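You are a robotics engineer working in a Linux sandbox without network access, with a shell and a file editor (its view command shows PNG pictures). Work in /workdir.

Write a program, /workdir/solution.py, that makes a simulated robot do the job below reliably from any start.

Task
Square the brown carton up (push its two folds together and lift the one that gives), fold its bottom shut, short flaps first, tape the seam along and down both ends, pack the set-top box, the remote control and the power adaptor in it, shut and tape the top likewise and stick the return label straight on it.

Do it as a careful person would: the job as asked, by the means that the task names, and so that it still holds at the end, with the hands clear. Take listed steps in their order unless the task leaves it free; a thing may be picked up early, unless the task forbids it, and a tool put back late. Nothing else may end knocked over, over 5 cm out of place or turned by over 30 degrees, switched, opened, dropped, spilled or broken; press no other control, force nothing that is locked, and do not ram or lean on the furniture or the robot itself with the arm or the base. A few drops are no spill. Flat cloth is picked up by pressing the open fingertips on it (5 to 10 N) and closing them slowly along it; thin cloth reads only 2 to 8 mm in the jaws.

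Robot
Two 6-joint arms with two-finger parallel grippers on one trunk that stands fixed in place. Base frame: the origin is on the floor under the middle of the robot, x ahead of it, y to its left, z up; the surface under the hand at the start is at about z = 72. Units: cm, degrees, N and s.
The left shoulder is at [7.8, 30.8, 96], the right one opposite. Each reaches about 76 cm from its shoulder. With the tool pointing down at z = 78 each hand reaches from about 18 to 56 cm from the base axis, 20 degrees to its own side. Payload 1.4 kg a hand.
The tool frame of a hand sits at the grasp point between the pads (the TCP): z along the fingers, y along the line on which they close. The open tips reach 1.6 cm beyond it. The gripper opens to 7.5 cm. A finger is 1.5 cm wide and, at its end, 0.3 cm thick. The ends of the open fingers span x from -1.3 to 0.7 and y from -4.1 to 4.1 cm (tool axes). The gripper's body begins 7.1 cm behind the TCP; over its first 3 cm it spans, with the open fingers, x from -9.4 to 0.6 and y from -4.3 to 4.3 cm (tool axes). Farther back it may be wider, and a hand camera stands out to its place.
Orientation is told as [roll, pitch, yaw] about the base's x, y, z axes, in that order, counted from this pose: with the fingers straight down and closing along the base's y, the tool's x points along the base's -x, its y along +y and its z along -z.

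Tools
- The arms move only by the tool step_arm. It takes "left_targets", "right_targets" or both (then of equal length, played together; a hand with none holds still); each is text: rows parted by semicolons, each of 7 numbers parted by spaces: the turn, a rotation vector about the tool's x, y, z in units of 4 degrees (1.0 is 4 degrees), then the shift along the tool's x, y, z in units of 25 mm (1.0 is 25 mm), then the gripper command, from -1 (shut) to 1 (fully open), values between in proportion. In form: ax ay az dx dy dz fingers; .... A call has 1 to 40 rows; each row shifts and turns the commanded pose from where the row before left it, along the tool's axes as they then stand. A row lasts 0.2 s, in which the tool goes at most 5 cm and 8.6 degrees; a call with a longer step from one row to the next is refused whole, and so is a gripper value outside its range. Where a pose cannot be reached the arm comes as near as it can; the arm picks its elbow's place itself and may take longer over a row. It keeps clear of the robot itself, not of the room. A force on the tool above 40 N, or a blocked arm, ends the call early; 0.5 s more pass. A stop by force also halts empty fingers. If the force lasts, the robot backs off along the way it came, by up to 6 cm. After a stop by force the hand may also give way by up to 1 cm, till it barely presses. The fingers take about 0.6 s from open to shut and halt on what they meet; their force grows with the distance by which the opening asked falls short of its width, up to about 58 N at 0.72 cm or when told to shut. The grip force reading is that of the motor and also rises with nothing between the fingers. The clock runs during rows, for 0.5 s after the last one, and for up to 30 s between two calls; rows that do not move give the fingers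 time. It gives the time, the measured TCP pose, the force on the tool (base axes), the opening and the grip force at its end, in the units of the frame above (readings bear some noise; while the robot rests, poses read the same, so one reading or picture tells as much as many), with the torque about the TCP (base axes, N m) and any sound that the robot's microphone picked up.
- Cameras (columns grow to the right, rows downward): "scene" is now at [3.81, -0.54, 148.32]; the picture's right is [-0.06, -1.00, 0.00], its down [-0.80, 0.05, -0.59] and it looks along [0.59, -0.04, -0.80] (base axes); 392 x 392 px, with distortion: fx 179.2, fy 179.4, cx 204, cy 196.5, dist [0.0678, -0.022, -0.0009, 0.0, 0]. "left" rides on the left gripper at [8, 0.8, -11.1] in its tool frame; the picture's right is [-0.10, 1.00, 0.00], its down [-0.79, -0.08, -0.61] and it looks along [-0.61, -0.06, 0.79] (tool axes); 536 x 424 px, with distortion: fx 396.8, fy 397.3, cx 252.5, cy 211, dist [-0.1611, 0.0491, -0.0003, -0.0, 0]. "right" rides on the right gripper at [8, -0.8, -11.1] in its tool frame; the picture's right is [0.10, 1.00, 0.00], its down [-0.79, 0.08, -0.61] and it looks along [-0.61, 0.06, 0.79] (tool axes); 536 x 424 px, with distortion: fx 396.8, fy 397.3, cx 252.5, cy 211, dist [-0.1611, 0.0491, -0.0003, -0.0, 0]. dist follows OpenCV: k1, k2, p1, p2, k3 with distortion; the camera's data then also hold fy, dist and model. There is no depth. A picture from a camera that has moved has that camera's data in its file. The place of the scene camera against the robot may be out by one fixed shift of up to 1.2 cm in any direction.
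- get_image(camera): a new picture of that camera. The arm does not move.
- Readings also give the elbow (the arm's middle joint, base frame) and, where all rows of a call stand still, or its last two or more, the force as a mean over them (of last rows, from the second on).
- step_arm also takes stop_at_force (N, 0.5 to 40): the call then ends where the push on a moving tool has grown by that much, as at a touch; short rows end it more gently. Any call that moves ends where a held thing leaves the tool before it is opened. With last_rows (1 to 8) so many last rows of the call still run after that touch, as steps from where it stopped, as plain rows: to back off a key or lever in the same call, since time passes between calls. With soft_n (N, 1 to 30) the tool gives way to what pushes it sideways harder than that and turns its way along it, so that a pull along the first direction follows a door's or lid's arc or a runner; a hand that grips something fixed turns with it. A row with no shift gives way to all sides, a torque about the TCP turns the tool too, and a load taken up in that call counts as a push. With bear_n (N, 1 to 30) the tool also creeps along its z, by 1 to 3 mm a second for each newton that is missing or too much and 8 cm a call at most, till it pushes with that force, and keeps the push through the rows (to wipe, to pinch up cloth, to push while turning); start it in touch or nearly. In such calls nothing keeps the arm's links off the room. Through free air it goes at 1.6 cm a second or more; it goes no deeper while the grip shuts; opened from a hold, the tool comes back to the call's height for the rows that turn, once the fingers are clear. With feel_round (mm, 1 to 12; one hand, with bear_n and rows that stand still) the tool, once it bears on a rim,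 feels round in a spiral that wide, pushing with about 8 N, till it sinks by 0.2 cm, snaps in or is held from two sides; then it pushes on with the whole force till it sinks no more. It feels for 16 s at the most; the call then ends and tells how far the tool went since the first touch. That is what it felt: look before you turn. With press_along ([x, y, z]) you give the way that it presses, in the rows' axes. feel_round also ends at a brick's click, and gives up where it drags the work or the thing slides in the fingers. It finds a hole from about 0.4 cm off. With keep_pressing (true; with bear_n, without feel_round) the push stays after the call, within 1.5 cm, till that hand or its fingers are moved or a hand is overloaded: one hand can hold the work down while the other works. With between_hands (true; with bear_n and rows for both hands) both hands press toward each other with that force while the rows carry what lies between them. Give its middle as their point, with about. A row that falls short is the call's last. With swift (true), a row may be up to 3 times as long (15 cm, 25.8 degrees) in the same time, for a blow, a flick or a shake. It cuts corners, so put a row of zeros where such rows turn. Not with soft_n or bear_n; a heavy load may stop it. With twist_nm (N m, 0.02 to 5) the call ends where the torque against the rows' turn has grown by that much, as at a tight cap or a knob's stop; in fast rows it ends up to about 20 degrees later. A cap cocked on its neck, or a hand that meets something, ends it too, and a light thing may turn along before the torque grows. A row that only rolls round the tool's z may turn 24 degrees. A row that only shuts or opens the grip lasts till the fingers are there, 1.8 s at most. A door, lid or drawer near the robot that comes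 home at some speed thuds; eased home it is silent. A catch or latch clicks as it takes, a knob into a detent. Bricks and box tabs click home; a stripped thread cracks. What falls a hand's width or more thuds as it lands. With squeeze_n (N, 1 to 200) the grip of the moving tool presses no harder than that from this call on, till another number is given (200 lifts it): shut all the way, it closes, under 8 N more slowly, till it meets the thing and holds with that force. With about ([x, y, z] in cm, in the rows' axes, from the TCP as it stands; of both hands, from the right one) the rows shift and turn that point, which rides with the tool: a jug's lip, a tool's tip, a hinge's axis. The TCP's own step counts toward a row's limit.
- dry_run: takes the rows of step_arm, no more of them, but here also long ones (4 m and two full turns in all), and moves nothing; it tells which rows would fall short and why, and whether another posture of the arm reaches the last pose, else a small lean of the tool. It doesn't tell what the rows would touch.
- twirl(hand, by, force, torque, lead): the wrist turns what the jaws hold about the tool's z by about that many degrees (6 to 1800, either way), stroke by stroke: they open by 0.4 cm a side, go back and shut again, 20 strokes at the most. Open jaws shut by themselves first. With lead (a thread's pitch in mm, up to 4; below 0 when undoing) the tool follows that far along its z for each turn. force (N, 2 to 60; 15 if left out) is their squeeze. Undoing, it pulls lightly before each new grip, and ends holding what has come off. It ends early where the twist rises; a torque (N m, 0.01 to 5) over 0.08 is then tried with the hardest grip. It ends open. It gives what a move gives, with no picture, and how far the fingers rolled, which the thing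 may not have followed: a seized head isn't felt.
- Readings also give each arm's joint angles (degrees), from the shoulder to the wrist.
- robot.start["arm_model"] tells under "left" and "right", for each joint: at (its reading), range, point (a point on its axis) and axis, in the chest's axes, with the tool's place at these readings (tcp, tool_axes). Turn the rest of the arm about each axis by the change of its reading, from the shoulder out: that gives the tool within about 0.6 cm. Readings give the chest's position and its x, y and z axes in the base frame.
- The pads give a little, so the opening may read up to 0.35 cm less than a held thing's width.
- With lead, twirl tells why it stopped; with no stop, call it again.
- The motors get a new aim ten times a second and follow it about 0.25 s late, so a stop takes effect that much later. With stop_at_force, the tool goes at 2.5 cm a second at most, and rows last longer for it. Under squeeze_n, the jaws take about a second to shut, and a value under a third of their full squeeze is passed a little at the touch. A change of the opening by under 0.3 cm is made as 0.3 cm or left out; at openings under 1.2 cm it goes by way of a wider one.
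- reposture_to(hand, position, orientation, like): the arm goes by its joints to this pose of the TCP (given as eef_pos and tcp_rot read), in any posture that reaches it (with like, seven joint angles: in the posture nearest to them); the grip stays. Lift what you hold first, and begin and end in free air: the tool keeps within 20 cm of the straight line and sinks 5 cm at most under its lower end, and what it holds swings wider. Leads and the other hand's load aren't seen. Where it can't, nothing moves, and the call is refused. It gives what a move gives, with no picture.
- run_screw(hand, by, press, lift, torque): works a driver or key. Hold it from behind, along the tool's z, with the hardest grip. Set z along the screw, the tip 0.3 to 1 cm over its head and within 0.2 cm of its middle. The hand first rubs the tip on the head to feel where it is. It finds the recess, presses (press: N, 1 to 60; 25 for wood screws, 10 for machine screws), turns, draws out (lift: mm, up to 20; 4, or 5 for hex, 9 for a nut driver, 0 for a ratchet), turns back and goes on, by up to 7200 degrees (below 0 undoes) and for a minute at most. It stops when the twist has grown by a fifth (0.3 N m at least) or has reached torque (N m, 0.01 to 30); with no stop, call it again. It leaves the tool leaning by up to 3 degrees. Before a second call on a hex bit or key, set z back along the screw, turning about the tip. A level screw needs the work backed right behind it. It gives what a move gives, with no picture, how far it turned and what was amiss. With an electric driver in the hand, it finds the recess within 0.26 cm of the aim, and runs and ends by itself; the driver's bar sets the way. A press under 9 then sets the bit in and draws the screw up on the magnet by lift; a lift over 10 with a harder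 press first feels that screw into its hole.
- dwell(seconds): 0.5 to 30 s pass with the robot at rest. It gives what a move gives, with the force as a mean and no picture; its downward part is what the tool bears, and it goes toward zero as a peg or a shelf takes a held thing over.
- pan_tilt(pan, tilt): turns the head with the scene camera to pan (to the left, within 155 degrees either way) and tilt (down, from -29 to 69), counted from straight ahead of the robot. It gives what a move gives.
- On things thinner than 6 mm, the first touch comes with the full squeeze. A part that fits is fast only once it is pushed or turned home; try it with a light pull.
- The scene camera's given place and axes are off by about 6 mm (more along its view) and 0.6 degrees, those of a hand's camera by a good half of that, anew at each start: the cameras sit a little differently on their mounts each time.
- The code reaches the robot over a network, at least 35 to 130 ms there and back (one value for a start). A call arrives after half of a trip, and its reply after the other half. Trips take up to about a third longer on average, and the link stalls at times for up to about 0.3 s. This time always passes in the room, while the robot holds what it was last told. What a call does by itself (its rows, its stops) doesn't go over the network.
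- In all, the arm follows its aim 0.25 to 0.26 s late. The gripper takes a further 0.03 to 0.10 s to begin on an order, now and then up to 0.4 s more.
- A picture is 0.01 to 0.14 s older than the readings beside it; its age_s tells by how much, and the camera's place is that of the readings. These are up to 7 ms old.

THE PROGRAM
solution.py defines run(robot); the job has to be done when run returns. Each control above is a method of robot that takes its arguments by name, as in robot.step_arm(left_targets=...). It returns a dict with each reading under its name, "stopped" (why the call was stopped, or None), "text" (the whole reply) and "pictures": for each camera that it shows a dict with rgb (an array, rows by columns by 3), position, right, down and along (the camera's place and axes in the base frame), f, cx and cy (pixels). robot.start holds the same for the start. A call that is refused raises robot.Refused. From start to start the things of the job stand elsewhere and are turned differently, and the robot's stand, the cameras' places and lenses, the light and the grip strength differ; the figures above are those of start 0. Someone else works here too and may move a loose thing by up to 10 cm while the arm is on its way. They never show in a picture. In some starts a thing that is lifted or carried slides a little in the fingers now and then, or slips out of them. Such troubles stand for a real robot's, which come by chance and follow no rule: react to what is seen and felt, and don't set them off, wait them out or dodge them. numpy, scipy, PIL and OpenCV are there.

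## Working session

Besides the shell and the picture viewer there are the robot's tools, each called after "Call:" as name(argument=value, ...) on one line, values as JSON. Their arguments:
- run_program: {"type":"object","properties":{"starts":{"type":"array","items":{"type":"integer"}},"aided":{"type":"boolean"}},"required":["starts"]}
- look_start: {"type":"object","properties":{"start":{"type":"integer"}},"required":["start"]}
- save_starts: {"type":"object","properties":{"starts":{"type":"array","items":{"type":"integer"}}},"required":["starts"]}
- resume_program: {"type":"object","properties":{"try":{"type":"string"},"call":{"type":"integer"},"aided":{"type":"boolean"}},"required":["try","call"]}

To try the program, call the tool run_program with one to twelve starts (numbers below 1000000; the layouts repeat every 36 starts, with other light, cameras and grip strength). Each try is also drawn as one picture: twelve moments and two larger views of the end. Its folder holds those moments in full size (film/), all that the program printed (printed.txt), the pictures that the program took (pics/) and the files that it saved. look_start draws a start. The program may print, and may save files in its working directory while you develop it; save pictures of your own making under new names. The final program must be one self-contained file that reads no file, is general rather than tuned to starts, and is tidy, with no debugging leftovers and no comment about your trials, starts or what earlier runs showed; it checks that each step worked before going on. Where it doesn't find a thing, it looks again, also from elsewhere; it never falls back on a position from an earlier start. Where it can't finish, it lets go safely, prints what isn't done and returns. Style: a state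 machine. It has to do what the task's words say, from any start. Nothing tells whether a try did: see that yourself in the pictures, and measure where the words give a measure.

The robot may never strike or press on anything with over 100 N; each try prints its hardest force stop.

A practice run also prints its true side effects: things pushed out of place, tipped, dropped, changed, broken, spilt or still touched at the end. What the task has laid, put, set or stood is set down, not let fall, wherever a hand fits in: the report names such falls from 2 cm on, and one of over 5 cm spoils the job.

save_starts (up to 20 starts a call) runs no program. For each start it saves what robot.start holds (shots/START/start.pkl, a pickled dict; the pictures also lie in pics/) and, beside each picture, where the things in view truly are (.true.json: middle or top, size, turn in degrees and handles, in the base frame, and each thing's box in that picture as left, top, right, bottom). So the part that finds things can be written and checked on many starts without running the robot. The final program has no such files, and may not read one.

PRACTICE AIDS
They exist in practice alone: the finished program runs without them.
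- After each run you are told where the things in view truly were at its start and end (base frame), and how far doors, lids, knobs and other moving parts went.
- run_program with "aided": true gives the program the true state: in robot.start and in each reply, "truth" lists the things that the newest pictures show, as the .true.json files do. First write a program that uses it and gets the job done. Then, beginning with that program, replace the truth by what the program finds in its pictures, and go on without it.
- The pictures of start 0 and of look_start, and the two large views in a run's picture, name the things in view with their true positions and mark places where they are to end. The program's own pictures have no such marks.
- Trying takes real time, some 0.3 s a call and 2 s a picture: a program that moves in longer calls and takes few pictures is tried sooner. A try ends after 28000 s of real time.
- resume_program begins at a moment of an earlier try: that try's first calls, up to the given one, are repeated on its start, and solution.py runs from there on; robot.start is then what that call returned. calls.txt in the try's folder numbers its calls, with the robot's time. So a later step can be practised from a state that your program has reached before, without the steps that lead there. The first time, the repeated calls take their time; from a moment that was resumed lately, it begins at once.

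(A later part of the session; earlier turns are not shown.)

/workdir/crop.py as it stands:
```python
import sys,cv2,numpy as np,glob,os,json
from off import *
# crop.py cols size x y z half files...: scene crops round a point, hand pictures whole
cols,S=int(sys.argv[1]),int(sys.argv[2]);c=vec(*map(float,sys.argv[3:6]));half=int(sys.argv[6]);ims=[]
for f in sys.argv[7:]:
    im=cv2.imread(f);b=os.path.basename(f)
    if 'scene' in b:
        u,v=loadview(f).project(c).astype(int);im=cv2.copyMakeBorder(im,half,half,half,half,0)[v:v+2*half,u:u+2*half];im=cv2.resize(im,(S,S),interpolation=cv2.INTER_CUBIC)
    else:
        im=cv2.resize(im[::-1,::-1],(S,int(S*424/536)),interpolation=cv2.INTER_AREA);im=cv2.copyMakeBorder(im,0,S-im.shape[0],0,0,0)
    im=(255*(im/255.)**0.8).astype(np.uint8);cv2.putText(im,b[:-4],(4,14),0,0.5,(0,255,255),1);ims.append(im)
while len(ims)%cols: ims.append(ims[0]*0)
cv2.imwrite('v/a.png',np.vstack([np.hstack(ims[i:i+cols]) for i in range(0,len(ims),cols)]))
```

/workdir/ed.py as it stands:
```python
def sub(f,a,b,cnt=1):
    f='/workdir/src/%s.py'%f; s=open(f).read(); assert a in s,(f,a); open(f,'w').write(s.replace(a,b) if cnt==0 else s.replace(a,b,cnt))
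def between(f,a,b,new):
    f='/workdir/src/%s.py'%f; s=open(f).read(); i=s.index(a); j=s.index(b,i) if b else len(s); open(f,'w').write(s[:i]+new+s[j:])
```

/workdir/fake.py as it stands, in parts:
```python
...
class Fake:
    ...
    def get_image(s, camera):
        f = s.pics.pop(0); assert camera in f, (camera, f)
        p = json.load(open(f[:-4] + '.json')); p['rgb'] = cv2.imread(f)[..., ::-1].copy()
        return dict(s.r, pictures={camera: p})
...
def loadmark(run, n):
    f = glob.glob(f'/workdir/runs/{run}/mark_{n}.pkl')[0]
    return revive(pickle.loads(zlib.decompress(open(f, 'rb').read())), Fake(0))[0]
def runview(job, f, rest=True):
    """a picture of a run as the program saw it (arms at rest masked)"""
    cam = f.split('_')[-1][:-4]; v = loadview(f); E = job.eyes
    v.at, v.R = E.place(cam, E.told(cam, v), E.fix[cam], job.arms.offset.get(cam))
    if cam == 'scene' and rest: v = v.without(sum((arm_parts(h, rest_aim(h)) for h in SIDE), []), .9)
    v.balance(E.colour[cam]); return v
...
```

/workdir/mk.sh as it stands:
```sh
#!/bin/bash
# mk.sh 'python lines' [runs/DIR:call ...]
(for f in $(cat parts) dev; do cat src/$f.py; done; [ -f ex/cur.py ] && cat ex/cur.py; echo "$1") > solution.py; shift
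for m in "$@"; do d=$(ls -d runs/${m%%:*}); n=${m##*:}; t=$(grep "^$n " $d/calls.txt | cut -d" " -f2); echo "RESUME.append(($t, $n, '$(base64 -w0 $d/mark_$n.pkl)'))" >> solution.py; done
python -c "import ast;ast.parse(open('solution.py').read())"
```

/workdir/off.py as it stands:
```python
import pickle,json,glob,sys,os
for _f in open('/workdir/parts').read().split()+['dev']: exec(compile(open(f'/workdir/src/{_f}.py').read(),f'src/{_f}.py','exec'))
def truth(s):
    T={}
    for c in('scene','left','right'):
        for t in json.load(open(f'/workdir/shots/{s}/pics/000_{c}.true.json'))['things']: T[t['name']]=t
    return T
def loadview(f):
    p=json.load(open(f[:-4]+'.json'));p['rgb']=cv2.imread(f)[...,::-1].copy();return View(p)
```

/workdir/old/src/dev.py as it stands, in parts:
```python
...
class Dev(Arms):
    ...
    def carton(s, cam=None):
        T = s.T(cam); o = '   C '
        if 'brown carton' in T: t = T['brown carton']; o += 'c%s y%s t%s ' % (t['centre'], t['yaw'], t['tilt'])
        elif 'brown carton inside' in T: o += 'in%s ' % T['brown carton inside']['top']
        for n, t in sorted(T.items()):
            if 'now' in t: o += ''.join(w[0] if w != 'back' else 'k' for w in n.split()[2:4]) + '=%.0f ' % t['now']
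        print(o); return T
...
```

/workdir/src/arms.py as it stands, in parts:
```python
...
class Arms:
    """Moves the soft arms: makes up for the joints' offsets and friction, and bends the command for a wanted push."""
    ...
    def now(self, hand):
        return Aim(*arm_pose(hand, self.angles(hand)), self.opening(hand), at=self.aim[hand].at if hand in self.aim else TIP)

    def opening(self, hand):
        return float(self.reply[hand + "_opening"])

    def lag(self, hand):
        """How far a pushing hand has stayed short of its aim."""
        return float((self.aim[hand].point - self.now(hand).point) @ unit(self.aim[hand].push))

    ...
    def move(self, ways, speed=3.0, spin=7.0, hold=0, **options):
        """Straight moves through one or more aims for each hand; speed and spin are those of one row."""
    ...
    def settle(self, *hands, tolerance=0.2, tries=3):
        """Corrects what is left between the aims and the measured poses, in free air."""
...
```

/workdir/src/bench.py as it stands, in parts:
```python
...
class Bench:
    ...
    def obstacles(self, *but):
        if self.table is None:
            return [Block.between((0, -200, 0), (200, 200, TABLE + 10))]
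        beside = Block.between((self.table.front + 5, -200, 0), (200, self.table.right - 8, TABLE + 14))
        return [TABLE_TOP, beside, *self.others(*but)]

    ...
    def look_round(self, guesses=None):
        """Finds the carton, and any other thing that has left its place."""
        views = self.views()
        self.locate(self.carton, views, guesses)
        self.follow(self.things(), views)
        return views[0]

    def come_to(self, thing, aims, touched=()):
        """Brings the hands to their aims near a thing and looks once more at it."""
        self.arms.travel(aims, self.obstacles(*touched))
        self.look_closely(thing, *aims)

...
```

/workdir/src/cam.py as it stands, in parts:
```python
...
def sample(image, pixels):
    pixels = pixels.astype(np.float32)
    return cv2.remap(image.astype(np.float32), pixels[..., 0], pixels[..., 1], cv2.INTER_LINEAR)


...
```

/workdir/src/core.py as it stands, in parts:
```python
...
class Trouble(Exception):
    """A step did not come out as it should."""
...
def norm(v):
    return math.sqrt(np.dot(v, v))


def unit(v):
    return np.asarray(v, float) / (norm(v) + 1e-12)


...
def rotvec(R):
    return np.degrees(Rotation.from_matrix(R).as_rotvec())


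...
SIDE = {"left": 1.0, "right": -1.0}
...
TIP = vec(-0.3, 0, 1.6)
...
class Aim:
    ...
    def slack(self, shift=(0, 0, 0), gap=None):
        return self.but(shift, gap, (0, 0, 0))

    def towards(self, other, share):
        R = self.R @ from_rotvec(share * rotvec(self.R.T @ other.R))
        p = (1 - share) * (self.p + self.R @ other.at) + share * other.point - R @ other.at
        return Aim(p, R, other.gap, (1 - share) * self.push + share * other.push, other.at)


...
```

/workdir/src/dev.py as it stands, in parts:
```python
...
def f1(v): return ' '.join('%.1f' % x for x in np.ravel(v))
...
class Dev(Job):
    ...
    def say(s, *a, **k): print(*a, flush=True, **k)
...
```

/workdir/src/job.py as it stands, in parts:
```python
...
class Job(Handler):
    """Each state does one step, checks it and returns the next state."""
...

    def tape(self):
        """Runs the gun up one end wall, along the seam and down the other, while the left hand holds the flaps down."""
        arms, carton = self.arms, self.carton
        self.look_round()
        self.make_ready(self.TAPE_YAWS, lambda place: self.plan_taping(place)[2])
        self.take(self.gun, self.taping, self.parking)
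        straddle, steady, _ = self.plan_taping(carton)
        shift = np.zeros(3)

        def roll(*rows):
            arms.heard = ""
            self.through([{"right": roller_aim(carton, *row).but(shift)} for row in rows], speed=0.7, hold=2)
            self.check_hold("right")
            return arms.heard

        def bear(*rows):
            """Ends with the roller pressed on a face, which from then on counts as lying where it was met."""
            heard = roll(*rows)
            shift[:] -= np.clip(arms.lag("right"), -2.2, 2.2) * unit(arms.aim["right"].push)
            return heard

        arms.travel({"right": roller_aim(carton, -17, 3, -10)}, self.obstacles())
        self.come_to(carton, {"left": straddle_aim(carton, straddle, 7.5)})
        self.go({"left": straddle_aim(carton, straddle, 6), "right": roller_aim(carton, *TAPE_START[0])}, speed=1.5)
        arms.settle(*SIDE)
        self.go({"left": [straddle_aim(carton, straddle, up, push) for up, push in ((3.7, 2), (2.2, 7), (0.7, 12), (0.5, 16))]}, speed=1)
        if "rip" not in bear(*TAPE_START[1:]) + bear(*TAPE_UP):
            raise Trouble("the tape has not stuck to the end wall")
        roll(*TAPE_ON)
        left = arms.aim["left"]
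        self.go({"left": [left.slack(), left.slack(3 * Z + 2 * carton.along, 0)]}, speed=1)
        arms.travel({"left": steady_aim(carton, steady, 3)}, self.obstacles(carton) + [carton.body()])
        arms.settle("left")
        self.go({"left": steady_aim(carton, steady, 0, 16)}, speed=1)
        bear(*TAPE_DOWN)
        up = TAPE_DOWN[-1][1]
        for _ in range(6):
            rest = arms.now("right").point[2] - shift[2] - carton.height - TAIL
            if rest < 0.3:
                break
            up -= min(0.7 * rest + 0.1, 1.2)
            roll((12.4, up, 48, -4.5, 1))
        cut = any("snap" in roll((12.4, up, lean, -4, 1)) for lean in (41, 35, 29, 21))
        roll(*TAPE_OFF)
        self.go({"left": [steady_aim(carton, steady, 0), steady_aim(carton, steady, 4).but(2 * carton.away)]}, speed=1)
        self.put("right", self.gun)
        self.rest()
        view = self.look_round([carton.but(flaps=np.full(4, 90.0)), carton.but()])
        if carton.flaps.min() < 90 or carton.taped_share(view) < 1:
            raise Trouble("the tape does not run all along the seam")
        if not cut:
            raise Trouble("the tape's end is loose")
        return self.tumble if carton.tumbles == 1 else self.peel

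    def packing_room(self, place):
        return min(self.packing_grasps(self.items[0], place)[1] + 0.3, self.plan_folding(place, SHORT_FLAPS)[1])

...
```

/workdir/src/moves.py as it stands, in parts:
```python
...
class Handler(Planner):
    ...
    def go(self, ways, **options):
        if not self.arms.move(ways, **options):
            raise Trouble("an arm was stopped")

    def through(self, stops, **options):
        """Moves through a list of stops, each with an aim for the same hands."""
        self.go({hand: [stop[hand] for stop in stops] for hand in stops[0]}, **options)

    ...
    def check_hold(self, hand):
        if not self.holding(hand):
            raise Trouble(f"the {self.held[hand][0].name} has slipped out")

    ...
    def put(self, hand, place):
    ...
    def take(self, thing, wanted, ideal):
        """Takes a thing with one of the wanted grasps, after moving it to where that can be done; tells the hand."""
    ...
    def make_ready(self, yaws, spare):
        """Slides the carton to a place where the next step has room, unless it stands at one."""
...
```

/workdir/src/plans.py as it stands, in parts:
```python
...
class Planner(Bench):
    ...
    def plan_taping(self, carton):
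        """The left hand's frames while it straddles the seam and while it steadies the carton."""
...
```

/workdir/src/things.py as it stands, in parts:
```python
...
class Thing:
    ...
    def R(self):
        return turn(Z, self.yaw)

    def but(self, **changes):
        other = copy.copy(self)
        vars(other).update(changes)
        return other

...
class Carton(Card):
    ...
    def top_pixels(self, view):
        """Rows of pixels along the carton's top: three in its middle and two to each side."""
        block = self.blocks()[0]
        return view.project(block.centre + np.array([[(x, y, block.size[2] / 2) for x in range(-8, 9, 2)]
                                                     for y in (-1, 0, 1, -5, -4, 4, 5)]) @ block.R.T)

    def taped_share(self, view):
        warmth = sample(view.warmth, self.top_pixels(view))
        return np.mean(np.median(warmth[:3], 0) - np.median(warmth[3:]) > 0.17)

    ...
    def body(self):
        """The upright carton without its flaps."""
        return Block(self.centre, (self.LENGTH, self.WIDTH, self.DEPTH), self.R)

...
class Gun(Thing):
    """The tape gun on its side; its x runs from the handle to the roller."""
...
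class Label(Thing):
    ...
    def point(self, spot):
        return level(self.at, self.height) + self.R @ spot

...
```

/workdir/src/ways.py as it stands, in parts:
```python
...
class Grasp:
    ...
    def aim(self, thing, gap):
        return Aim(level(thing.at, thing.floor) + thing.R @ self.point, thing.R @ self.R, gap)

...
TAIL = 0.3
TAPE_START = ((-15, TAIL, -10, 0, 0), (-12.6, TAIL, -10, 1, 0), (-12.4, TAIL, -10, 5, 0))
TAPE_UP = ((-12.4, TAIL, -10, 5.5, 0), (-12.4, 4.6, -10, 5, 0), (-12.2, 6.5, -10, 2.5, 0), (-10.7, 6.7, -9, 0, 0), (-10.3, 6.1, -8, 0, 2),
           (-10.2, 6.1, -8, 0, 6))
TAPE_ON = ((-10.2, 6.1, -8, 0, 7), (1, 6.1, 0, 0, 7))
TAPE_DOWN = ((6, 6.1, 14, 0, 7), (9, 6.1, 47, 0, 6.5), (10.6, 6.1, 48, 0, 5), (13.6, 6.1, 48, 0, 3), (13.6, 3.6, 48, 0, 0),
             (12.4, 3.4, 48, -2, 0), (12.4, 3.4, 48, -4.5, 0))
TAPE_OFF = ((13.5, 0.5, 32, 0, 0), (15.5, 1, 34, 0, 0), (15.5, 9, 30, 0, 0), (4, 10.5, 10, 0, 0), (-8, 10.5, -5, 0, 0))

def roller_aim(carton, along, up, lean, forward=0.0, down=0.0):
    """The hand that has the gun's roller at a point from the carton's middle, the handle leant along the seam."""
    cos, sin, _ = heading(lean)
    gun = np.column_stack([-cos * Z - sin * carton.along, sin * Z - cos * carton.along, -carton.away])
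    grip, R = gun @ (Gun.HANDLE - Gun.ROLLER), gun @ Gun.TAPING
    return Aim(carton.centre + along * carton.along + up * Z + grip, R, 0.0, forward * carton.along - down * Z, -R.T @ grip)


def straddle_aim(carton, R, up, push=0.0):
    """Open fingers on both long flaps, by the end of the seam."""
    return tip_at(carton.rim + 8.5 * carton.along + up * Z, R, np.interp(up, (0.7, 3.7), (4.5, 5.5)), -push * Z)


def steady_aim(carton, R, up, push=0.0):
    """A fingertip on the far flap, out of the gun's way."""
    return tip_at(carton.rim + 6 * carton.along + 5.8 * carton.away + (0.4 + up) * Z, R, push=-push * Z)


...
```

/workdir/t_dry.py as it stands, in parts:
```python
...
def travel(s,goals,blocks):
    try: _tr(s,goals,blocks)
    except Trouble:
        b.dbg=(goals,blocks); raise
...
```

```bash
cd /workdir; python crop.py 2 450 43 -15 85 45 runs/115_start2/pics/291_scene.png runs/115_start2/pics/335_scene.png; python - <<'E'
from fake import *
j=loadmark('115_start2',266); v=runview(j,'runs/115_start2/pics/291_scene.png'); c=j.carton
w=sample(v.warmth,c.top_pixels(v)); print(np.round(w,2)); print(c.flaps, c.taped_share(v))
E
```

```text
[[0.64 0.64 0.64 0.62 0.62 0.6  0.38 0.25 0.25]
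 [0.64 0.65 0.63 0.62 0.62 0.6  0.34 0.25 0.24]
 [0.64 0.64 0.63 0.61 0.61 0.59 0.29 0.24 0.25]
 [0.25 0.25 0.26 0.26 0.26 0.26 0.26 0.25 0.26]
 [0.25 0.26 0.26 0.26 0.26 0.27 0.26 0.26 0.25]
 [0.25 0.25 0.25 0.25 0.25 0.26 0.25 0.26 0.25]
 [0.25 0.25 0.25 0.25 0.25 0.25 0.25 0.25 0.25]]
[90. 90. 90. 90.] 0.6666666666666666
```

View /workdir/v/a.png

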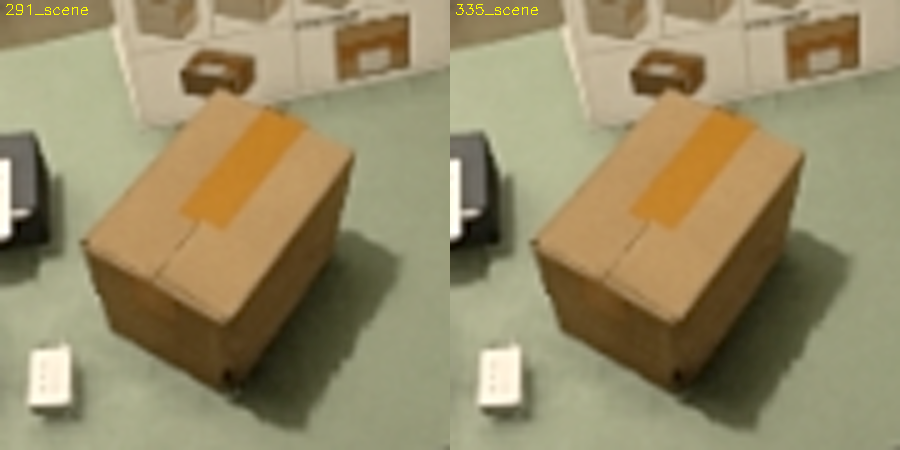

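```bash
cd /workdir; cat > ex/cur.py <<'E'
def _tilt(s):
    h = s.arms.now('right'); a = s.arms.aim['right']
    if 'right' not in s.held or not a.push.any(): return ''
    t, n = s.carton.along, s.carton.away; M = np.array([t, n, Z]); c = s.carton.centre
    gx = h.R @ Gun.TAPING.T @ X
    o = 'aim[%s] rol[%s] lean%.0f F[%s] op%.2f' % (f1(M @ (a.point - c)), f1(M @ (h.point - c)), math.degrees(math.atan2(-gx @ t, -gx[2])), ' '.join('%.0f' % x for x in M @ s.arms.reply['right_force']), s.arms.opening('right'))
    return o + ' ' + ''.join(l[7:] for l in s.arms.reply['text'].splitlines() if 'heard' in l)
def _through(s, stops, **o):
    if s.name == 'tape' and 'right' in s.held:
        for x in stops:
            a, b = s.arms.aim['right'], x['right']; n = 3 if norm(rotvec(a.R.T @ b.R)) > 25 else 2 if norm(a.point - b.point) > 4 else 1
            for k in range(1, n + 1):
                s.go({'right': a.towards(b, k / n)}, **{k: v for k, v in o.items() if k != 'hold'}); t = _tilt(s)
                if t: s.say('  ', t)
    else: Job.through(s, stops, **o)
Dev.through = _through
E
./mk.sh "STOP_AT=['tumble','peel']" 115_start2:198; sed -n 206,238p src/core.py
```

```text
class Aim:
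    """A pose for the TCP, the opening of the jaws, and the push to give at a point of the tool."""

    def __init__(self, p, R, gap=None, push=(0, 0, 0), at=TIP):
        self.p, self.R, self.gap = np.asarray(p, float), R, gap
        self.push, self.at = np.asarray(push, float), np.asarray(at, float)

    @property
    def tip(self):
        return self.p + self.R @ TIP

    @property
    def point(self):
        return self.p + self.R @ self.at

    def but(self, shift=(0, 0, 0), gap=None, push=None):
        return Aim(self.p + shift, self.R, self.gap if gap is None else gap, self.push if push is None else push, self.at)

    def slack(self, shift=(0, 0, 0), gap=None):
        return self.but(shift, gap, (0, 0, 0))

    def towards(self, other, share):
        R = self.R @ from_rotvec(share * rotvec(self.R.T @ other.R))
        p = (1 - share) * (self.p + self.R @ other.at) + share * other.point - R @ other.at
        return Aim(p, R, other.gap, (1 - share) * self.push + share * other.push, other.at)


def tip_at(point, R, gap=0.0, push=(0, 0, 0)):
    return Aim(np.asarray(point, float) - R @ TIP, R, gap, push)


def margin(hand, aim):
    return solve_arm(hand, aim.p, aim.R)[1]
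```

Call:
resume_program(try="115_start2", call=198, aided=true)

```text
start 2: the program ran to its end; ended at 496 s after 94 calls; force stops 0; side effects: none; picture: runs/118_start2/film.png
truly, at the start (base frame, cm): set-top box middle [27.1, 12.0, 73.4], turned 79.0 degrees; brown carton inside top [35.9, -13.5, 79.8], turned -89.0 degrees; remote control middle [44.3, 14.0, 73.0], turned -1.0 degrees; power adaptor middle [38.8, 6.1, 73.5], turned -13.0 degrees; return label middle [58.0, 9.2, 79.5], turned -99.0 degrees; brown carton front bottom flap middle [31.4, -13.6, 72.2], turned to 0.0 degrees (shut 90.0, open 0.0); brown carton left bottom flap middle [31.8, -10.1, 72.8], turned to 0.0 degrees (shut 90.0, open 0.0); brown carton back bottom flap middle [31.7, -28.6, 73.1], turned to 0.0 degrees (shut 90.0, open 0.0); brown carton left wall middle [40.0, -9.9, 72.8], turned to 2.0 degrees (shut 90.0, open 0.0); brown carton back wall middle [40.3, -28.4, 73.1], turned to 178.0 degrees (shut 90.0, open 0.0); brown carton left top flap middle [48.3, -9.8, 72.8], turned to 0.0 degrees (shut 90.0, open 0.0); brown carton front top flap middle [48.7, -13.3, 72.2], turned to 0.0 degrees (shut 90.0, open 0.0); brown carton back top flap middle [48.9, -28.3, 73.1], turned to 0.0 degrees (shut 90.0, open 0.0); blue tape gun middle [44.7, -49.7, 74.9], turned 7.0 degrees
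truly, at the end (base frame, cm): brown carton middle [38.2, -19.0, 84.4], turned -51.0 degrees; brown carton inside top [44.2, -14.2, 88.6], turned -51.0 degrees; blue tape gun middle [43.7, -59.2, 74.9], turned 15.0 degrees; brown carton front bottom flap middle [41.2, -16.6, 89.2], turned to 90.2 degrees (shut 90.0, open 0.0); brown carton right bottom flap middle [48.5, -19.8, 88.8], turned to 89.9 degrees (shut 90.0, open 0.0); brown carton right wall middle [51.0, -22.7, 84.4], turned to 92.1 degrees (shut 90.0, open 0.0); brown carton right top flap middle [51.0, -22.7, 76.2], turned to -0.0 degrees (shut 90.0, open 0.0); brown carton back bottom flap middle [46.8, -11.3, 89.2], turned to 90.2 degrees (shut 90.0, open 0.0); brown carton left bottom flap middle [39.5, -8.1, 88.7], turned to 92.4 degrees (shut 90.0, open 0.0)
truly, parts that move: brown carton front bottom flap turns from 90 (shut) to 0 (open) degrees: 0 at the start, -1.4 to 90.4 on the way, 90.2 at the end; brown carton left bottom flap turns from 90 (shut) to 0 (open) degrees: 0 at the start, 0 to 152.5 on the way, 92.4 at the end; brown carton back bottom flap turns from 90 (shut) to 0 (open) degrees: 0 at the start, -1.2 to 90.4 on the way, 90.2 at the end; brown carton left wall turns from 90 (shut) to 0 (open) degrees: 2 at the start, 2 to 135 on the way, 92.1 at the end; brown carton back wall turns from 90 (shut) to 0 (open) degrees: 178 at the start, 45 to 178 on the way, 87.6 at the end; brown carton left top flap turns from 90 (shut) to 0 (open) degrees: 0 at the start, 0 to 0 on the way, -0 at the end; brown carton front top flap turns from 90 (shut) to 0 (open) degrees: 0 at the start, 0 to 1.7 on the way, 1.4 at the end; brown carton back top flap turns from 90 (shut) to 0 (open)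 degrees: 0 at the start, 0 to 1.3 on the way, 1.2 at the end
   aim[-12.6 0.0 0.3] rol[-12.6 -0.0 0.4] lean-10 F[-6 4 -4] op2.17 
   aim[-12.4 0.0 0.3] rol[-12.1 -0.1 0.3] lean-11 F[-8 2 -5] op2.17 
   aim[-12.1 0.0 0.3] rol[-12.0 0.0 0.3] lean-10 F[-10 1 -3] op2.17 
   aim[-12.1 0.0 2.5] rol[-11.9 -0.1 2.3] lean-10 F[-10 2 -5] op2.17 rip
   aim[-12.1 0.0 4.6] rol[-11.9 -0.0 4.4] lean-10 F[-10 4 -4] op2.17 rip
   aim[-11.9 0.0 6.5] rol[-11.2 -0.3 6.4] lean-11 F[-1 -1 -6] op2.17 
   aim[-10.0 0.0 6.1] rol[-10.2 0.2 6.5] lean-7 F[-1 -1 -0] op2.17 rip
   aim[-9.9 0.0 6.1] rol[-10.4 0.2 6.3] lean-7 F[-0 -0 2] op2.17 
   aim[-9.9 0.0 6.3] rol[-10.4 0.1 6.3] lean-7 F[3 -1 -0] op2.17 
   aim[-4.3 0.0 6.3] rol[-5.6 -0.3 6.3] lean-2 F[-6 3 6] op2.17 rip, rip
   aim[1.3 0.0 6.3] rol[-0.1 -0.4 6.3] lean2 F[-3 3 5] op2.17 rip, rip
   aim[3.8 0.0 6.3] rol[2.3 -0.7 6.3] lean9 F[-2 -0 4] op2.17 rip
   aim[6.3 0.0 6.3] rol[4.7 -0.9 6.3] lean16 F[-2 0 1] op2.17 
   aim[7.3 0.0 6.3] rol[5.7 -1.0 6.2] lean27 F[-1 0 4] op2.17 
   aim[8.3 0.0 6.3] rol[6.8 -1.5 6.2] lean39 F[-2 -2 2] op2.17 
   aim[9.3 0.0 6.3] rol[7.9 -1.5 6.2] lean50 F[-1 0 5] op2.17 
   aim[10.9 0.0 6.3] rol[9.6 -1.4 6.3] lean51 F[-2 -2 -0] op2.17 
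#265 snap;    aim[13.9 0.0 6.3] rol[13.2 -1.3 5.4] lean50 F[-5 -2 -5] op2.17 snap
   aim[12.7 0.0 3.6] rol[12.4 -0.6 4.3] lean49 F[9 3 -3] op2.17 
   aim[12.7 0.0 3.6] rol[12.2 -0.7 4.3] lean49 F[6 -0 -3] op2.17 rip
   aim[12.2 0.0 2.4] rol[12.2 -0.5 2.7] lean49 F[7 -1 -1] op2.17 rip
   aim[12.2 0.0 1.2] rol[12.3 -0.4 1.5] lean49 F[6 -1 -1] op2.17 
   aim[12.2 0.0 0.4] rol[12.3 -0.4 0.8] lean48 F[7 -1 -1] op2.17 rip
#272 snap;    aim[12.2 0.0 0.4] rol[12.2 -0.5 0.5] lean42 F[7 2 -3] op2.17 snap
tape: the tape does not run all along the seam
gave up
198 tape: T1 @43,-15,129 e[-0.1 0.1 0.0 0.7] w92/85 f92,90,90,90
Not done: pack the set-top box
```

```bash
cd /workdir; python - <<'E'
s=open('ex/cur.py').read()
s=s.replace("""    return o + ' ' + ''.join""","""    o += ' err[%s]' % f1(M @ rotvec(h.R @ a.R.T)); heard = s.arms.reply['text']
    if (M @ (h.point - c))[0] > -3 and (M @ (h.point - c))[2] > 5:
        s.arms.robot.get_image(camera='scene'); g = s.arms.robot.T.get('blue tape gun'); o += ' ' + str({k: v for k, v in (g or {}).items() if k not in ('name', 'box', 'size')})[:200]
    return o + ' ' + ''.join""")
open('ex/cur.py','w').write(s)
E
./mk.sh "STOP_AT=['tumble','peel']" 115_start2:198
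```

```text
(no output)
```

Call:
resume_program(try="115_start2", call=198, aided=true)

```text
start 2: the program ran to its end; ended at 492 s after 99 calls; force stops 0; side effects: none; picture: runs/119_start2/film.png
truly, at the start (base frame, cm): set-top box middle [27.1, 12.0, 73.4], turned 79.0 degrees; brown carton inside top [35.9, -13.5, 79.8], turned -89.0 degrees; remote control middle [44.3, 14.0, 73.0], turned -1.0 degrees; power adaptor middle [38.8, 6.1, 73.5], turned -13.0 degrees; return label middle [58.0, 9.2, 79.5], turned -99.0 degrees; brown carton front bottom flap middle [31.4, -13.6, 72.2], turned to 0.0 degrees (shut 90.0, open 0.0); brown carton left bottom flap middle [31.8, -10.1, 72.8], turned to 0.0 degrees (shut 90.0, open 0.0); brown carton back bottom flap middle [31.7, -28.6, 73.1], turned to 0.0 degrees (shut 90.0, open 0.0); brown carton left wall middle [40.0, -9.9, 72.8], turned to 2.0 degrees (shut 90.0, open 0.0); brown carton back wall middle [40.3, -28.4, 73.1], turned to 178.0 degrees (shut 90.0, open 0.0); brown carton left top flap middle [48.3, -9.8, 72.8], turned to 0.0 degrees (shut 90.0, open 0.0); brown carton front top flap middle [48.7, -13.3, 72.2], turned to 0.0 degrees (shut 90.0, open 0.0); brown carton back top flap middle [48.9, -28.3, 73.1], turned to 0.0 degrees (shut 90.0, open 0.0); blue tape gun middle [44.7, -49.7, 74.9], turned 7.0 degrees
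truly, at the end (base frame, cm): brown carton middle [38.2, -19.2, 84.4], turned -49.0 degrees; brown carton inside top [44.0, -14.2, 88.6], turned -49.0 degrees; blue tape gun middle [43.1, -59.3, 74.9], turned 15.0 degrees; brown carton front bottom flap middle [41.1, -16.7, 89.2], turned to 90.4 degrees (shut 90.0, open 0.0); brown carton right bottom flap middle [48.8, -19.7, 88.7], turned to 91.9 degrees (shut 90.0, open 0.0); brown carton right wall middle [51.4, -22.5, 84.4], turned to 89.9 degrees (shut 90.0, open 0.0); brown carton right top flap middle [51.4, -22.6, 76.2], turned to -0.0 degrees (shut 90.0, open 0.0); brown carton left bottom flap middle [39.1, -8.6, 88.7], turned to 92.6 degrees (shut 90.0, open 0.0); brown carton back bottom flap middle [46.9, -11.6, 89.2], turned to 90.4 degrees (shut 90.0, open 0.0)
truly, parts that move: brown carton front bottom flap turns from 90 (shut) to 0 (open) degrees: 0 at the start, 0 to 90.5 on the way, 90.4 at the end; brown carton left bottom flap turns from 90 (shut) to 0 (open) degrees: 0 at the start, 0 to 92.6 on the way, 92.6 at the end; brown carton back bottom flap turns from 90 (shut) to 0 (open) degrees: 0 at the start, 0 to 90.5 on the way, 90.4 at the end; brown carton left wall turns from 90 (shut) to 0 (open) degrees: 2 at the start, 2 to 90.7 on the way, 89.9 at the end; brown carton back wall turns from 90 (shut) to 0 (open) degrees: 178 at the start, 89.3 to 178 on the way, 89.3 at the end; brown carton left top flap turns from 90 (shut) to 0 (open) degrees: 0 at the start, 0 to 0 on the way, -0 at the end; brown carton front top flap turns from 90 (shut) to 0 (open) degrees: 0 at the start, 0 to 2.9 on the way, 1.5 at the end; brown carton back top flap turns from 90 (shut) to 0 (open) degrees: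 0 at the start, 0 to 1.3 on the way, 1.3 at the end
[-10.5 -0.0 6.1] lean-7 F[-1 1 4] op2.17 err[0.1 -0.6 -0.8] 
   aim[-4.6 0.0 6.1] rol[-5.8 -0.2 6.1] lean-2 F[-4 3 4] op2.17 err[-0.0 -1.8 -1.6] rip, rip
   aim[1.0 0.0 6.1] rol[-0.3 -0.4 6.1] lean2 F[-3 2 4] op2.17 err[0.1 -1.8 -1.3] {'centre': [46.1, -18.2, 104.8], 'yaw': -24.0, 'tilt': 91, 'foot_top_z': [89.3, 120.4], 'handles': [[44.8, -16.7, 114.1]]} rip
   aim[3.5 0.0 6.1] rol[2.1 -0.7 6.1] lean9 F[-3 3 5] op2.17 err[0.3 -1.7 -1.4] {'centre': [43.3, -15.1, 105.3], 'yaw': -48.0, 'tilt': 91, 'foot_top_z': [89.1, 121.4], 'handles': [[41.3, -12.7, 114.3]]} rip
   aim[6.0 0.0 6.1] rol[4.6 -1.0 6.1] lean16 F[-2 3 4] op2.17 err[0.6 -1.9 -1.1] {'centre': [40.4, -11.8, 105.5], 'yaw': -51.0, 'tilt': 90, 'foot_top_z': [89.0, 122.0], 'handles': [[37.7, -8.5, 114.0]]} rip
   aim[7.0 0.0 6.1] rol[5.6 -1.2 6.0] lean27 F[-2 0 4] op2.17 err[0.9 -1.9 -1.6] {'centre': [37.9, -8.9, 105.4], 'yaw': -52.0, 'tilt': 90, 'foot_top_z': [88.9, 121.9], 'handles': [[34.2, -4.3, 112.9]]} 
   aim[8.0 0.0 6.1] rol[6.5 -1.4 6.0] lean38 F[-2 1 4] op2.17 err[1.3 -2.3 -1.2] {'centre': [35.3, -6.0, 104.7], 'yaw': -52.0, 'tilt': 89, 'foot_top_z': [88.8, 120.5], 'handles': [[30.8, -0.3, 110.8]]} 
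   aim[9.0 0.0 6.1] rol[7.6 -1.7 6.0] lean49 F[-2 -0 2] op2.17 err[1.7 -2.3 -1.1] {'centre': [32.9, -3.1, 103.4], 'yaw': -52.0, 'tilt': 89, 'foot_top_z': [88.8, 118.1], 'handles': [[27.7, 3.4, 108.1]]} 
   aim[10.6 0.0 6.1] rol[9.2 -1.6 6.1] lean50 F[-5 -3 -3] op2.17 err[1.4 -2.3 -0.9] {'centre': [31.6, -1.6, 103.3], 'yaw': -51.0, 'tilt': 89, 'foot_top_z': [88.8, 117.8], 'handles': [[26.3, 4.8, 107.8]]} 
#270 snap, rip;    aim[13.6 0.0 6.1] rol[13.1 -1.4 5.0] lean49 F[-1 -1 -5] op2.17 err[1.7 -0.5 -0.1] {'centre': [29.4, 1.2, 102.3], 'yaw': -50.0, 'tilt': 88, 'foot_top_z': [87.5, 117.1], 'handles': [[24.1, 7.5, 107.1]]} snap, rip
   aim[12.4 0.0 3.4] rol[11.9 -0.7 4.2] lean49 F[4 0 -5] op2.17 err[-0.4 -0.9 -0.2] 
   aim[12.4 0.0 3.4] rol[11.6 -0.9 4.2] lean49 F[6 1 -2] op2.17 err[-0.2 -1.2 -0.5] rip
   aim[11.6 0.0 2.2] rol[11.7 -0.6 2.9] lean48 F[7 -0 -1] op2.17 err[-0.9 0.2 0.1] rip
   aim[11.6 0.0 1.0] rol[11.6 -0.6 1.3] lean48 F[7 -1 -1] op2.17 err[-0.4 0.2 0.3] 
   aim[11.6 0.0 0.2] rol[11.7 -0.6 0.4] lean48 F[9 -0 -1] op2.17 err[-0.5 0.3 0.3] rip
#278 snap;    aim[11.6 0.0 0.2] rol[11.7 -0.6 0.3] lean41 F[8 2 -4] op2.17 err[-0.4 0.4 0.0] snap
tape: the tape does not run all along the seam
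gave up
198 tape: T1 @43,-15,133 e[0.1 -0.1 0.0 1.5] w90/86 f93,92,90,90
Not done: pack the set-top box
```

```bash
cd /workdir; ls runs/119_start2/pics/*scene.png | xargs -n1 basename | tr '\n' ' '; f=$(ls runs/119_start2/pics/*scene.png | tail -n 9); python crop.py 3 400 40 -12 90 50 $f
```

```text
234_scene.png 238_scene.png 248_scene.png 254_scene.png 260_scene.png 271_scene.png 290_scene.png 296_scene.png 298_scene.png 300_scene.png 302_scene.png 304_scene.png 306_scene.png 308_scene.png 335_scene.png 
```

View /workdir/v/a.png

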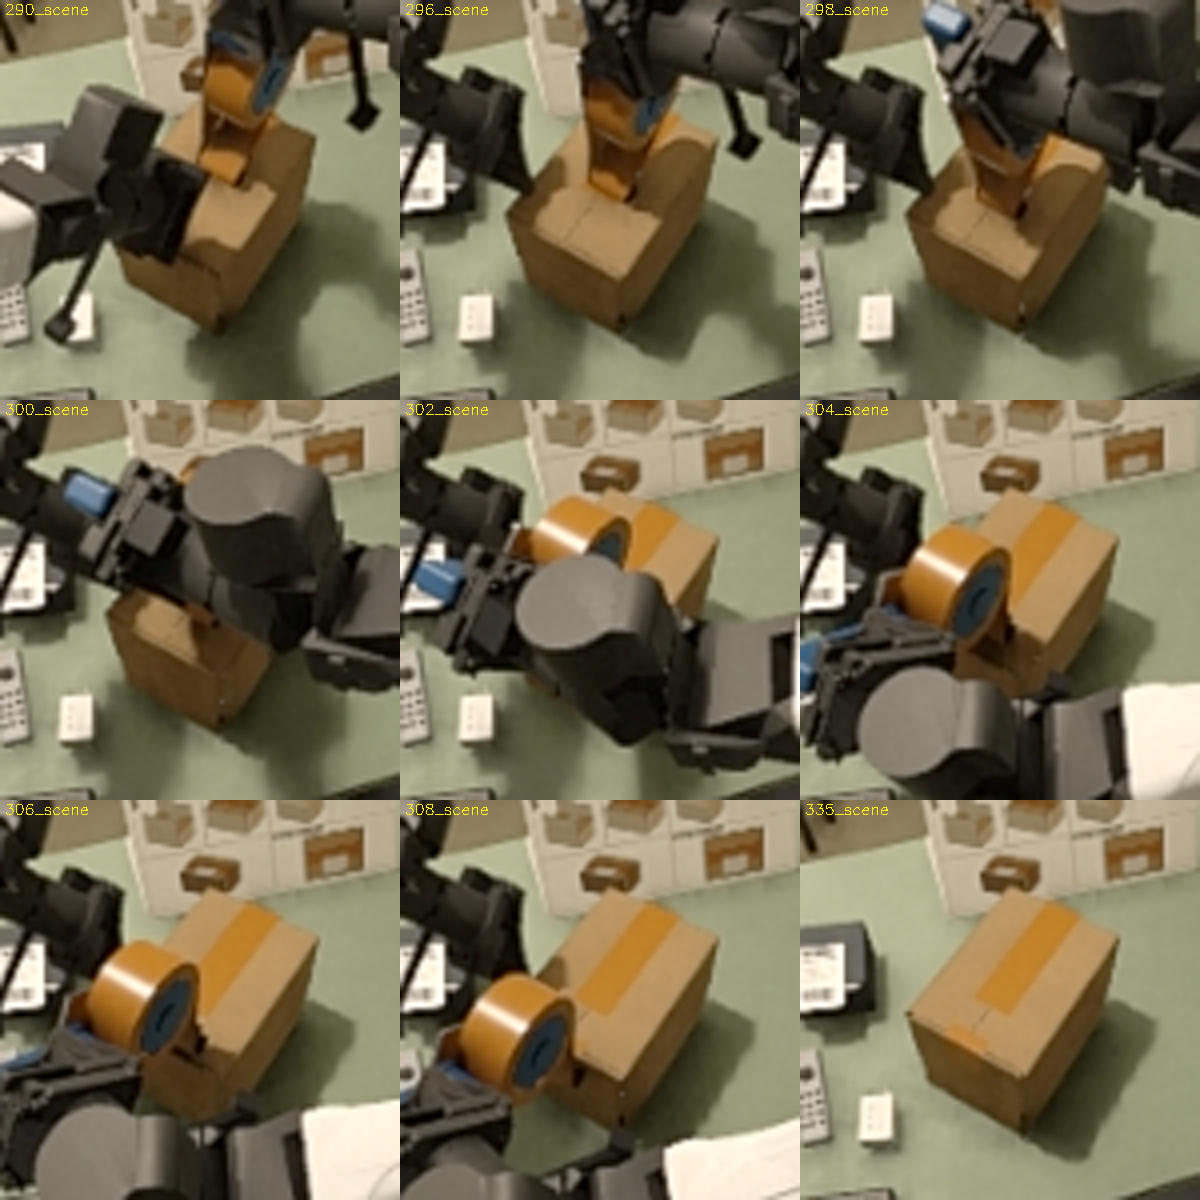

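```bash
cd /workdir; cat > /tmp/e.py <<'E'
from ed import *
between('ways','TAPE_ON =','TAPE_OFF =','''TAPE_ON = ((-10.2, 6.1, -8, 0, 8), (-8, 6.1, -7, 3.5, 9), (1, 6.1, 0, 3.5, 9))
TAPE_DOWN = ((9.4, 6.1, 10, 3.5, 9), (9.8, 6.1, 12, 2, 6), (10.6, 6.1, 48, 0, 4), (13.6, 6.1, 48, 0, 2), (13.6, 3.6, 48, 0, 0),
             (12.4, 3.4, 48, -2, 0), (12.4, 3.4, 48, -4.5, 0))
''')
E
python - < /tmp/e.py; sed -i 's/; g = s.arms.robot.T.get.*$//' ex/cur.py; sed -i 's/\[0\] > -3 and/[0] > 7 and/' ex/cur.py; ./mk.sh "STOP_AT=['tumble','peel']" 115_start2:198
```

```text
(no output)
```

Call:
resume_program(try="115_start2", call=198, aided=true)

```text
start 2: the program ran to its end; ended at 500 s after 100 calls; force stops 0; side effects: none; picture: runs/120_start2/film.png
truly, at the start (base frame, cm): set-top box middle [27.1, 12.0, 73.4], turned 79.0 degrees; brown carton inside top [35.9, -13.5, 79.8], turned -89.0 degrees; remote control middle [44.3, 14.0, 73.0], turned -1.0 degrees; power adaptor middle [38.8, 6.1, 73.5], turned -13.0 degrees; return label middle [58.0, 9.2, 79.5], turned -99.0 degrees; brown carton front bottom flap middle [31.4, -13.6, 72.2], turned to 0.0 degrees (shut 90.0, open 0.0); brown carton left bottom flap middle [31.8, -10.1, 72.8], turned to 0.0 degrees (shut 90.0, open 0.0); brown carton back bottom flap middle [31.7, -28.6, 73.1], turned to 0.0 degrees (shut 90.0, open 0.0); brown carton left wall middle [40.0, -9.9, 72.8], turned to 2.0 degrees (shut 90.0, open 0.0); brown carton back wall middle [40.3, -28.4, 73.1], turned to 178.0 degrees (shut 90.0, open 0.0); brown carton left top flap middle [48.3, -9.8, 72.8], turned to 0.0 degrees (shut 90.0, open 0.0); brown carton front top flap middle [48.7, -13.3, 72.2],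 turned to 0.0 degrees (shut 90.0, open 0.0); brown carton back top flap middle [48.9, -28.3, 73.1], turned to 0.0 degrees (shut 90.0, open 0.0); blue tape gun middle [44.7, -49.7, 74.9], turned 7.0 degrees
truly, at the end (base frame, cm): brown carton middle [38.3, -18.5, 84.4], turned -51.0 degrees; brown carton inside top [44.3, -13.7, 88.6], turned -51.0 degrees; blue tape gun middle [43.1, -59.4, 74.9], turned 15.0 degrees; brown carton front bottom flap middle [41.3, -16.1, 89.2], turned to 89.9 degrees (shut 90.0, open 0.0); brown carton right bottom flap middle [48.7, -19.3, 88.8], turned to 89.9 degrees (shut 90.0, open 0.0); brown carton right wall middle [51.2, -22.2, 84.4], turned to 91.8 degrees (shut 90.0, open 0.0); brown carton right top flap middle [51.2, -22.2, 76.2], turned to -0.0 degrees (shut 90.0, open 0.0)
truly, parts that move: brown carton front bottom flap turns from 90 (shut) to 0 (open) degrees: 0 at the start, 0 to 90.4 on the way, 89.9 at the end; brown carton left bottom flap turns from 90 (shut) to 0 (open) degrees: 0 at the start, 0 to 92.5 on the way, 92.4 at the end; brown carton back bottom flap turns from 90 (shut) to 0 (open) degrees: 0 at the start, 0 to 90.4 on the way, 90.3 at the end; brown carton left wall turns from 90 (shut) to 0 (open) degrees: 2 at the start, 2 to 92.4 on the way, 91.8 at the end; brown carton back wall turns from 90 (shut) to 0 (open) degrees: 178 at the start, 87.6 to 178 on the way, 87.6 at the end; brown carton left top flap turns from 90 (shut) to 0 (open) degrees: 0 at the start, 0 to 0 on the way, -0 at the end; brown carton front top flap turns from 90 (shut) to 0 (open) degrees: 0 at the start, 0 to 0.7 on the way, 0.6 at the end; brown carton back top flap turns from 90 (shut) to 0 (open) degrees: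 0 at the start, 0 to 1.3 on the way, 1.2 at the end
   aim[-12.6 0.0 0.3] rol[-12.1 0.1 0.4] lean-11 F[-6 4 -3] op2.17 err[-0.2 0.9 0.5] 
   aim[-12.4 0.0 0.3] rol[-11.7 0.0 0.5] lean-11 F[-8 2 -5] op2.17 err[-0.2 1.1 0.8] rip
   aim[-11.7 0.0 0.3] rol[-11.7 0.1 0.4] lean-10 F[-10 2 -4] op2.17 err[-0.6 0.2 0.7] 
   aim[-11.7 0.0 2.5] rol[-11.7 -0.0 2.3] lean-10 F[-5 -1 -7] op2.17 err[-0.0 0.3 0.5] rip
   aim[-11.7 0.0 4.6] rol[-11.7 -0.1 4.5] lean-10 F[-4 -1 -7] op2.17 err[0.2 0.3 0.6] rip
   aim[-11.5 0.0 6.5] rol[-8.7 -1.0 6.4] lean-15 F[2 -3 -8] op2.17 err[1.2 4.9 1.3] rip
   aim[-9.6 0.0 6.1] rol[-10.2 -0.0 6.3] lean-7 F[-5 3 1] op2.17 err[-0.3 -0.7 -0.3] 
   aim[-9.5 0.0 6.1] rol[-10.3 -0.0 6.1] lean-7 F[-3 2 3] op2.17 err[-0.1 -0.9 -0.3] 
   aim[-9.5 0.0 6.1] rol[-10.4 -0.0 6.1] lean-7 F[-5 4 5] op2.17 err[-0.1 -1.0 -0.5] 
   aim[-7.3 0.0 6.1] rol[-3.4 -1.3 6.0] lean-14 F[-3 1 5] op2.17 err[2.1 6.9 2.4] rip
   aim[-2.8 0.0 6.1] rol[1.5 -1.7 6.0] lean-11 F[-7 3 7] op2.17 err[2.4 7.3 3.0] 
#256 snap;    aim[1.7 0.0 6.1] rol[5.2 -1.4 6.0] lean-6 F[-3 2 7] op2.17 err[1.8 6.0 2.6] snap
   aim[5.9 0.0 6.1] rol[8.9 -1.2 6.0] lean0 F[-2 3 7] op2.17 err[1.3 4.6 3.0] 
   aim[10.1 0.0 6.1] rol[13.2 -3.5 3.8] lean5 F[-1 0 4] op2.17 err[5.7 4.8 3.6] 
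   aim[10.5 0.0 6.1] rol[12.8 -3.2 3.8] lean9 F[-1 -2 0] op2.17 err[5.4 3.2 3.0] 
   aim[10.7 0.0 6.1] rol[12.7 -2.8 3.1] lean21 F[0 -0 0] op2.17 err[5.9 2.7 3.0] 
   aim[11.0 0.0 6.1] rol[12.7 -1.9 3.4] lean33 F[-0 1 -1] op2.17 err[4.3 2.7 2.5] 
   aim[11.3 0.0 6.1] rol[12.7 -0.7 4.0] lean45 F[0 0 -2] op2.17 err[2.0 2.7 2.3] 
   aim[14.3 0.0 6.1] rol[13.7 -1.1 5.3] lean48 F[-2 -1 -3] op2.17 err[1.6 -0.2 0.1] 
   aim[13.1 0.0 3.4] rol[12.6 -0.6 4.2] lean49 F[3 -0 -4] op2.17 err[-0.4 -0.7 0.1] 
   aim[13.1 0.0 3.4] rol[12.4 -0.7 4.2] lean49 F[8 1 -4] op2.17 err[-0.2 -0.9 -0.0] rip
   aim[12.4 0.0 2.2] rol[12.4 -0.3 2.9] lean48 F[6 -2 -3] op2.17 err[-0.3 -0.1 0.8] rip
   aim[12.4 0.0 1.0] rol[12.5 -0.4 1.4] lean48 F[6 -1 -1] op2.17 err[-0.1 -0.1 0.8] 
   aim[12.4 0.0 0.2] rol[12.4 -0.4 0.5] lean48 F[7 -1 -2] op2.17 err[-0.1 -0.1 0.9] rip
#278 snap;    aim[12.4 0.0 0.2] rol[12.4 -0.4 0.4] lean41 F[9 2 -4] op2.17 err[0.0 -0.4 1.1] snap
tape: the tape does not run all along the seam
gave up
198 tape: T1 @43,-14,128 e[-0.2 0.2 0.0 -0.6] w92/83 f-,90,90,-
Not done: pack the set-top box
```

```bash
cd /workdir; cat > /tmp/e.py <<'E'
from ed import *
between('ways','TAPE_ON =','TAPE_OFF =','''TAPE_ON = ((-10.2, 6.1, -8, 0, 7), (1, 6.1, 0, 0, 7))
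TAPE_DOWN = ((7, 6.1, 14, 0, 7), (9.5, 6.1, 48, 0, 6.5), (10.6, 6.1, 49, 0, 5), (13.6, 6.1, 49, 0, 3), (13.6, 3.6, 49, 0, 0),
             (12.4, 3.4, 49, -2, 0), (12.4, 3.4, 49, -4.5, 0))
''')
between('job','    def tape(self):','    def packing_room','''    def tape(self):
        """Runs the gun up one end wall, along the seam and down the other, while the left hand holds the flaps down."""
        arms, carton = self.arms, self.carton
        self.look_round()
        self.make_ready(self.TAPE_YAWS, lambda place: self.plan_taping(place)[2])
        self.take(self.gun, self.taping, self.parking)
        straddle, steady, _ = self.plan_taping(carton)
        shift = np.zeros(3)

        def roll(*rows):
            """Tape is laid only along a straight line, so the roller goes in short steps and is steered after each."""
            arms.heard = ""
            for row in rows:
                start, goal = arms.aim["right"].but(-shift), roller_aim(carton, *row)
                count = math.ceil(max(norm(goal.point - start.point) / 2.1, norm(rotvec(start.R.T @ goal.R)) / 7.5, 0.1))
                for k in range(1, count + 1):
                    arms.move({"right": start.towards(goal, k / count).but(shift)}, speed=0.7)
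                    if arms.reply["stopped"]:
                        raise Trouble("the gun has met something")
                    shift[:] -= np.clip((arms.now("right").point - carton.at) @ carton.away, -0.6, 0.6) * carton.away
            self.check_hold("right")
            return arms.heard

        def bear(*rows):
            """Ends with the roller pressed on a face, which from then on counts as lying where it was met."""
            heard = roll(*rows, rows[-1])
            shift[:] -= np.clip(arms.lag("right"), -2.2, 2.2) * unit(arms.aim["right"].push)
            return heard

        arms.travel({"right": roller_aim(carton, -17, 3, -10)}, self.obstacles())
        self.come_to(carton, {"left": straddle_aim(carton, straddle, 7.5)})
        self.go({"left": straddle_aim(carton, straddle, 6), "right": roller_aim(carton, *TAPE_START[0])}, speed=1.5)
        arms.settle(*SIDE)
        self.go({"left": [straddle_aim(carton, straddle, up, push) for up, push in ((3.7, 2), (2.2, 7), (0.7, 12), (0.5, 16))]}, speed=1)
        if "rip" not in bear(*TAPE_START[1:]) + bear(*TAPE_UP):
            raise Trouble("the tape has not stuck to the end wall")
        roll(*TAPE_ON)
        left = arms.aim["left"]
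        self.go({"left": [left.slack(), left.slack(3 * Z + 2 * carton.along, 0)]}, speed=1)
        arms.travel({"left": steady_aim(carton, steady, 3)}, self.obstacles(carton) + [carton.body()])
        arms.settle("left")
        self.go({"left": steady_aim(carton, steady, 0, 16)}, speed=1)
        bear(*TAPE_DOWN)
        up = TAPE_DOWN[-1][1]
        for _ in range(6):
            rest = arms.now("right").point[2] - shift[2] - carton.height - TAIL
            if rest < 0.3:
                break
            up -= min(0.7 * rest + 0.1, 1.2)
            roll((12.4, up, 49, -4.5, 1))
        if not any("snap" in roll((12.4, up, lean, -4, 1)) for lean in (42, 36, 29, 21)):
            print("the blade was not heard to cut")
        arms.move({"right": [roller_aim(carton, *row).but(shift) for row in TAPE_OFF[:2]]}, speed=0.7)
        arms.move({"left": [steady_aim(carton, steady, 0), steady_aim(carton, steady, 5).but(3 * carton.away)]}, speed=1)
        arms.move({"right": [roller_aim(carton, *row).but(shift) for row in TAPE_OFF[2:]]}, speed=1.5)
        return self.check_tape

    def check_tape(self):
        """Lays the gun down and looks at the seam."""
        carton = self.carton
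        if "right" in self.held:
            self.put("right", self.gun)
        self.rest()
        view = self.look_round([carton.but(flaps=np.full(4, 90.0)), carton.but()])
        if carton.flaps.min() < 90 or carton.taped_share(view) < 1:
            print("the tape does not run all along the seam")
            return self.tape
        return self.tumble if carton.tumbles == 1 else self.peel

''')
E
python - < /tmp/e.py; cat > ex/cur.py <<'E'
_mv = Arms.move
def _move(s, ways, **o):
    r = _mv(s, ways, **o); j = JOB[0]
    if j.name == 'tape' and list(ways) == ['right'] and 'right' in j.held and s.aim['right'].at[0] != TIP[0]:
        h = s.now('right'); a = s.aim['right']; t, n = j.carton.along, j.carton.away; M = np.array([t, n, Z]); c = j.carton.centre; gx = h.R @ Gun.TAPING.T @ X
        print('%s/%.1f/%.0f%s' % (f1(M @ (h.point - c)), (M @ (a.point - c))[1], math.degrees(math.atan2(-gx @ t, -gx[2])), ''.join(l[7:].replace('rip', 'r') for l in s.reply['text'].splitlines() if 'heard' in l)), end=' | ')
    return r
Arms.move = _move
JOB = [None]; _st = Dev.step
def _step(s, state): JOB[0] = s; return _st(s, state)
Dev.step = _step
E
./mk.sh "STOP_AT=['tumble','peel',('tape',2)]" 115_start2:198
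```

```text
(no output)
```

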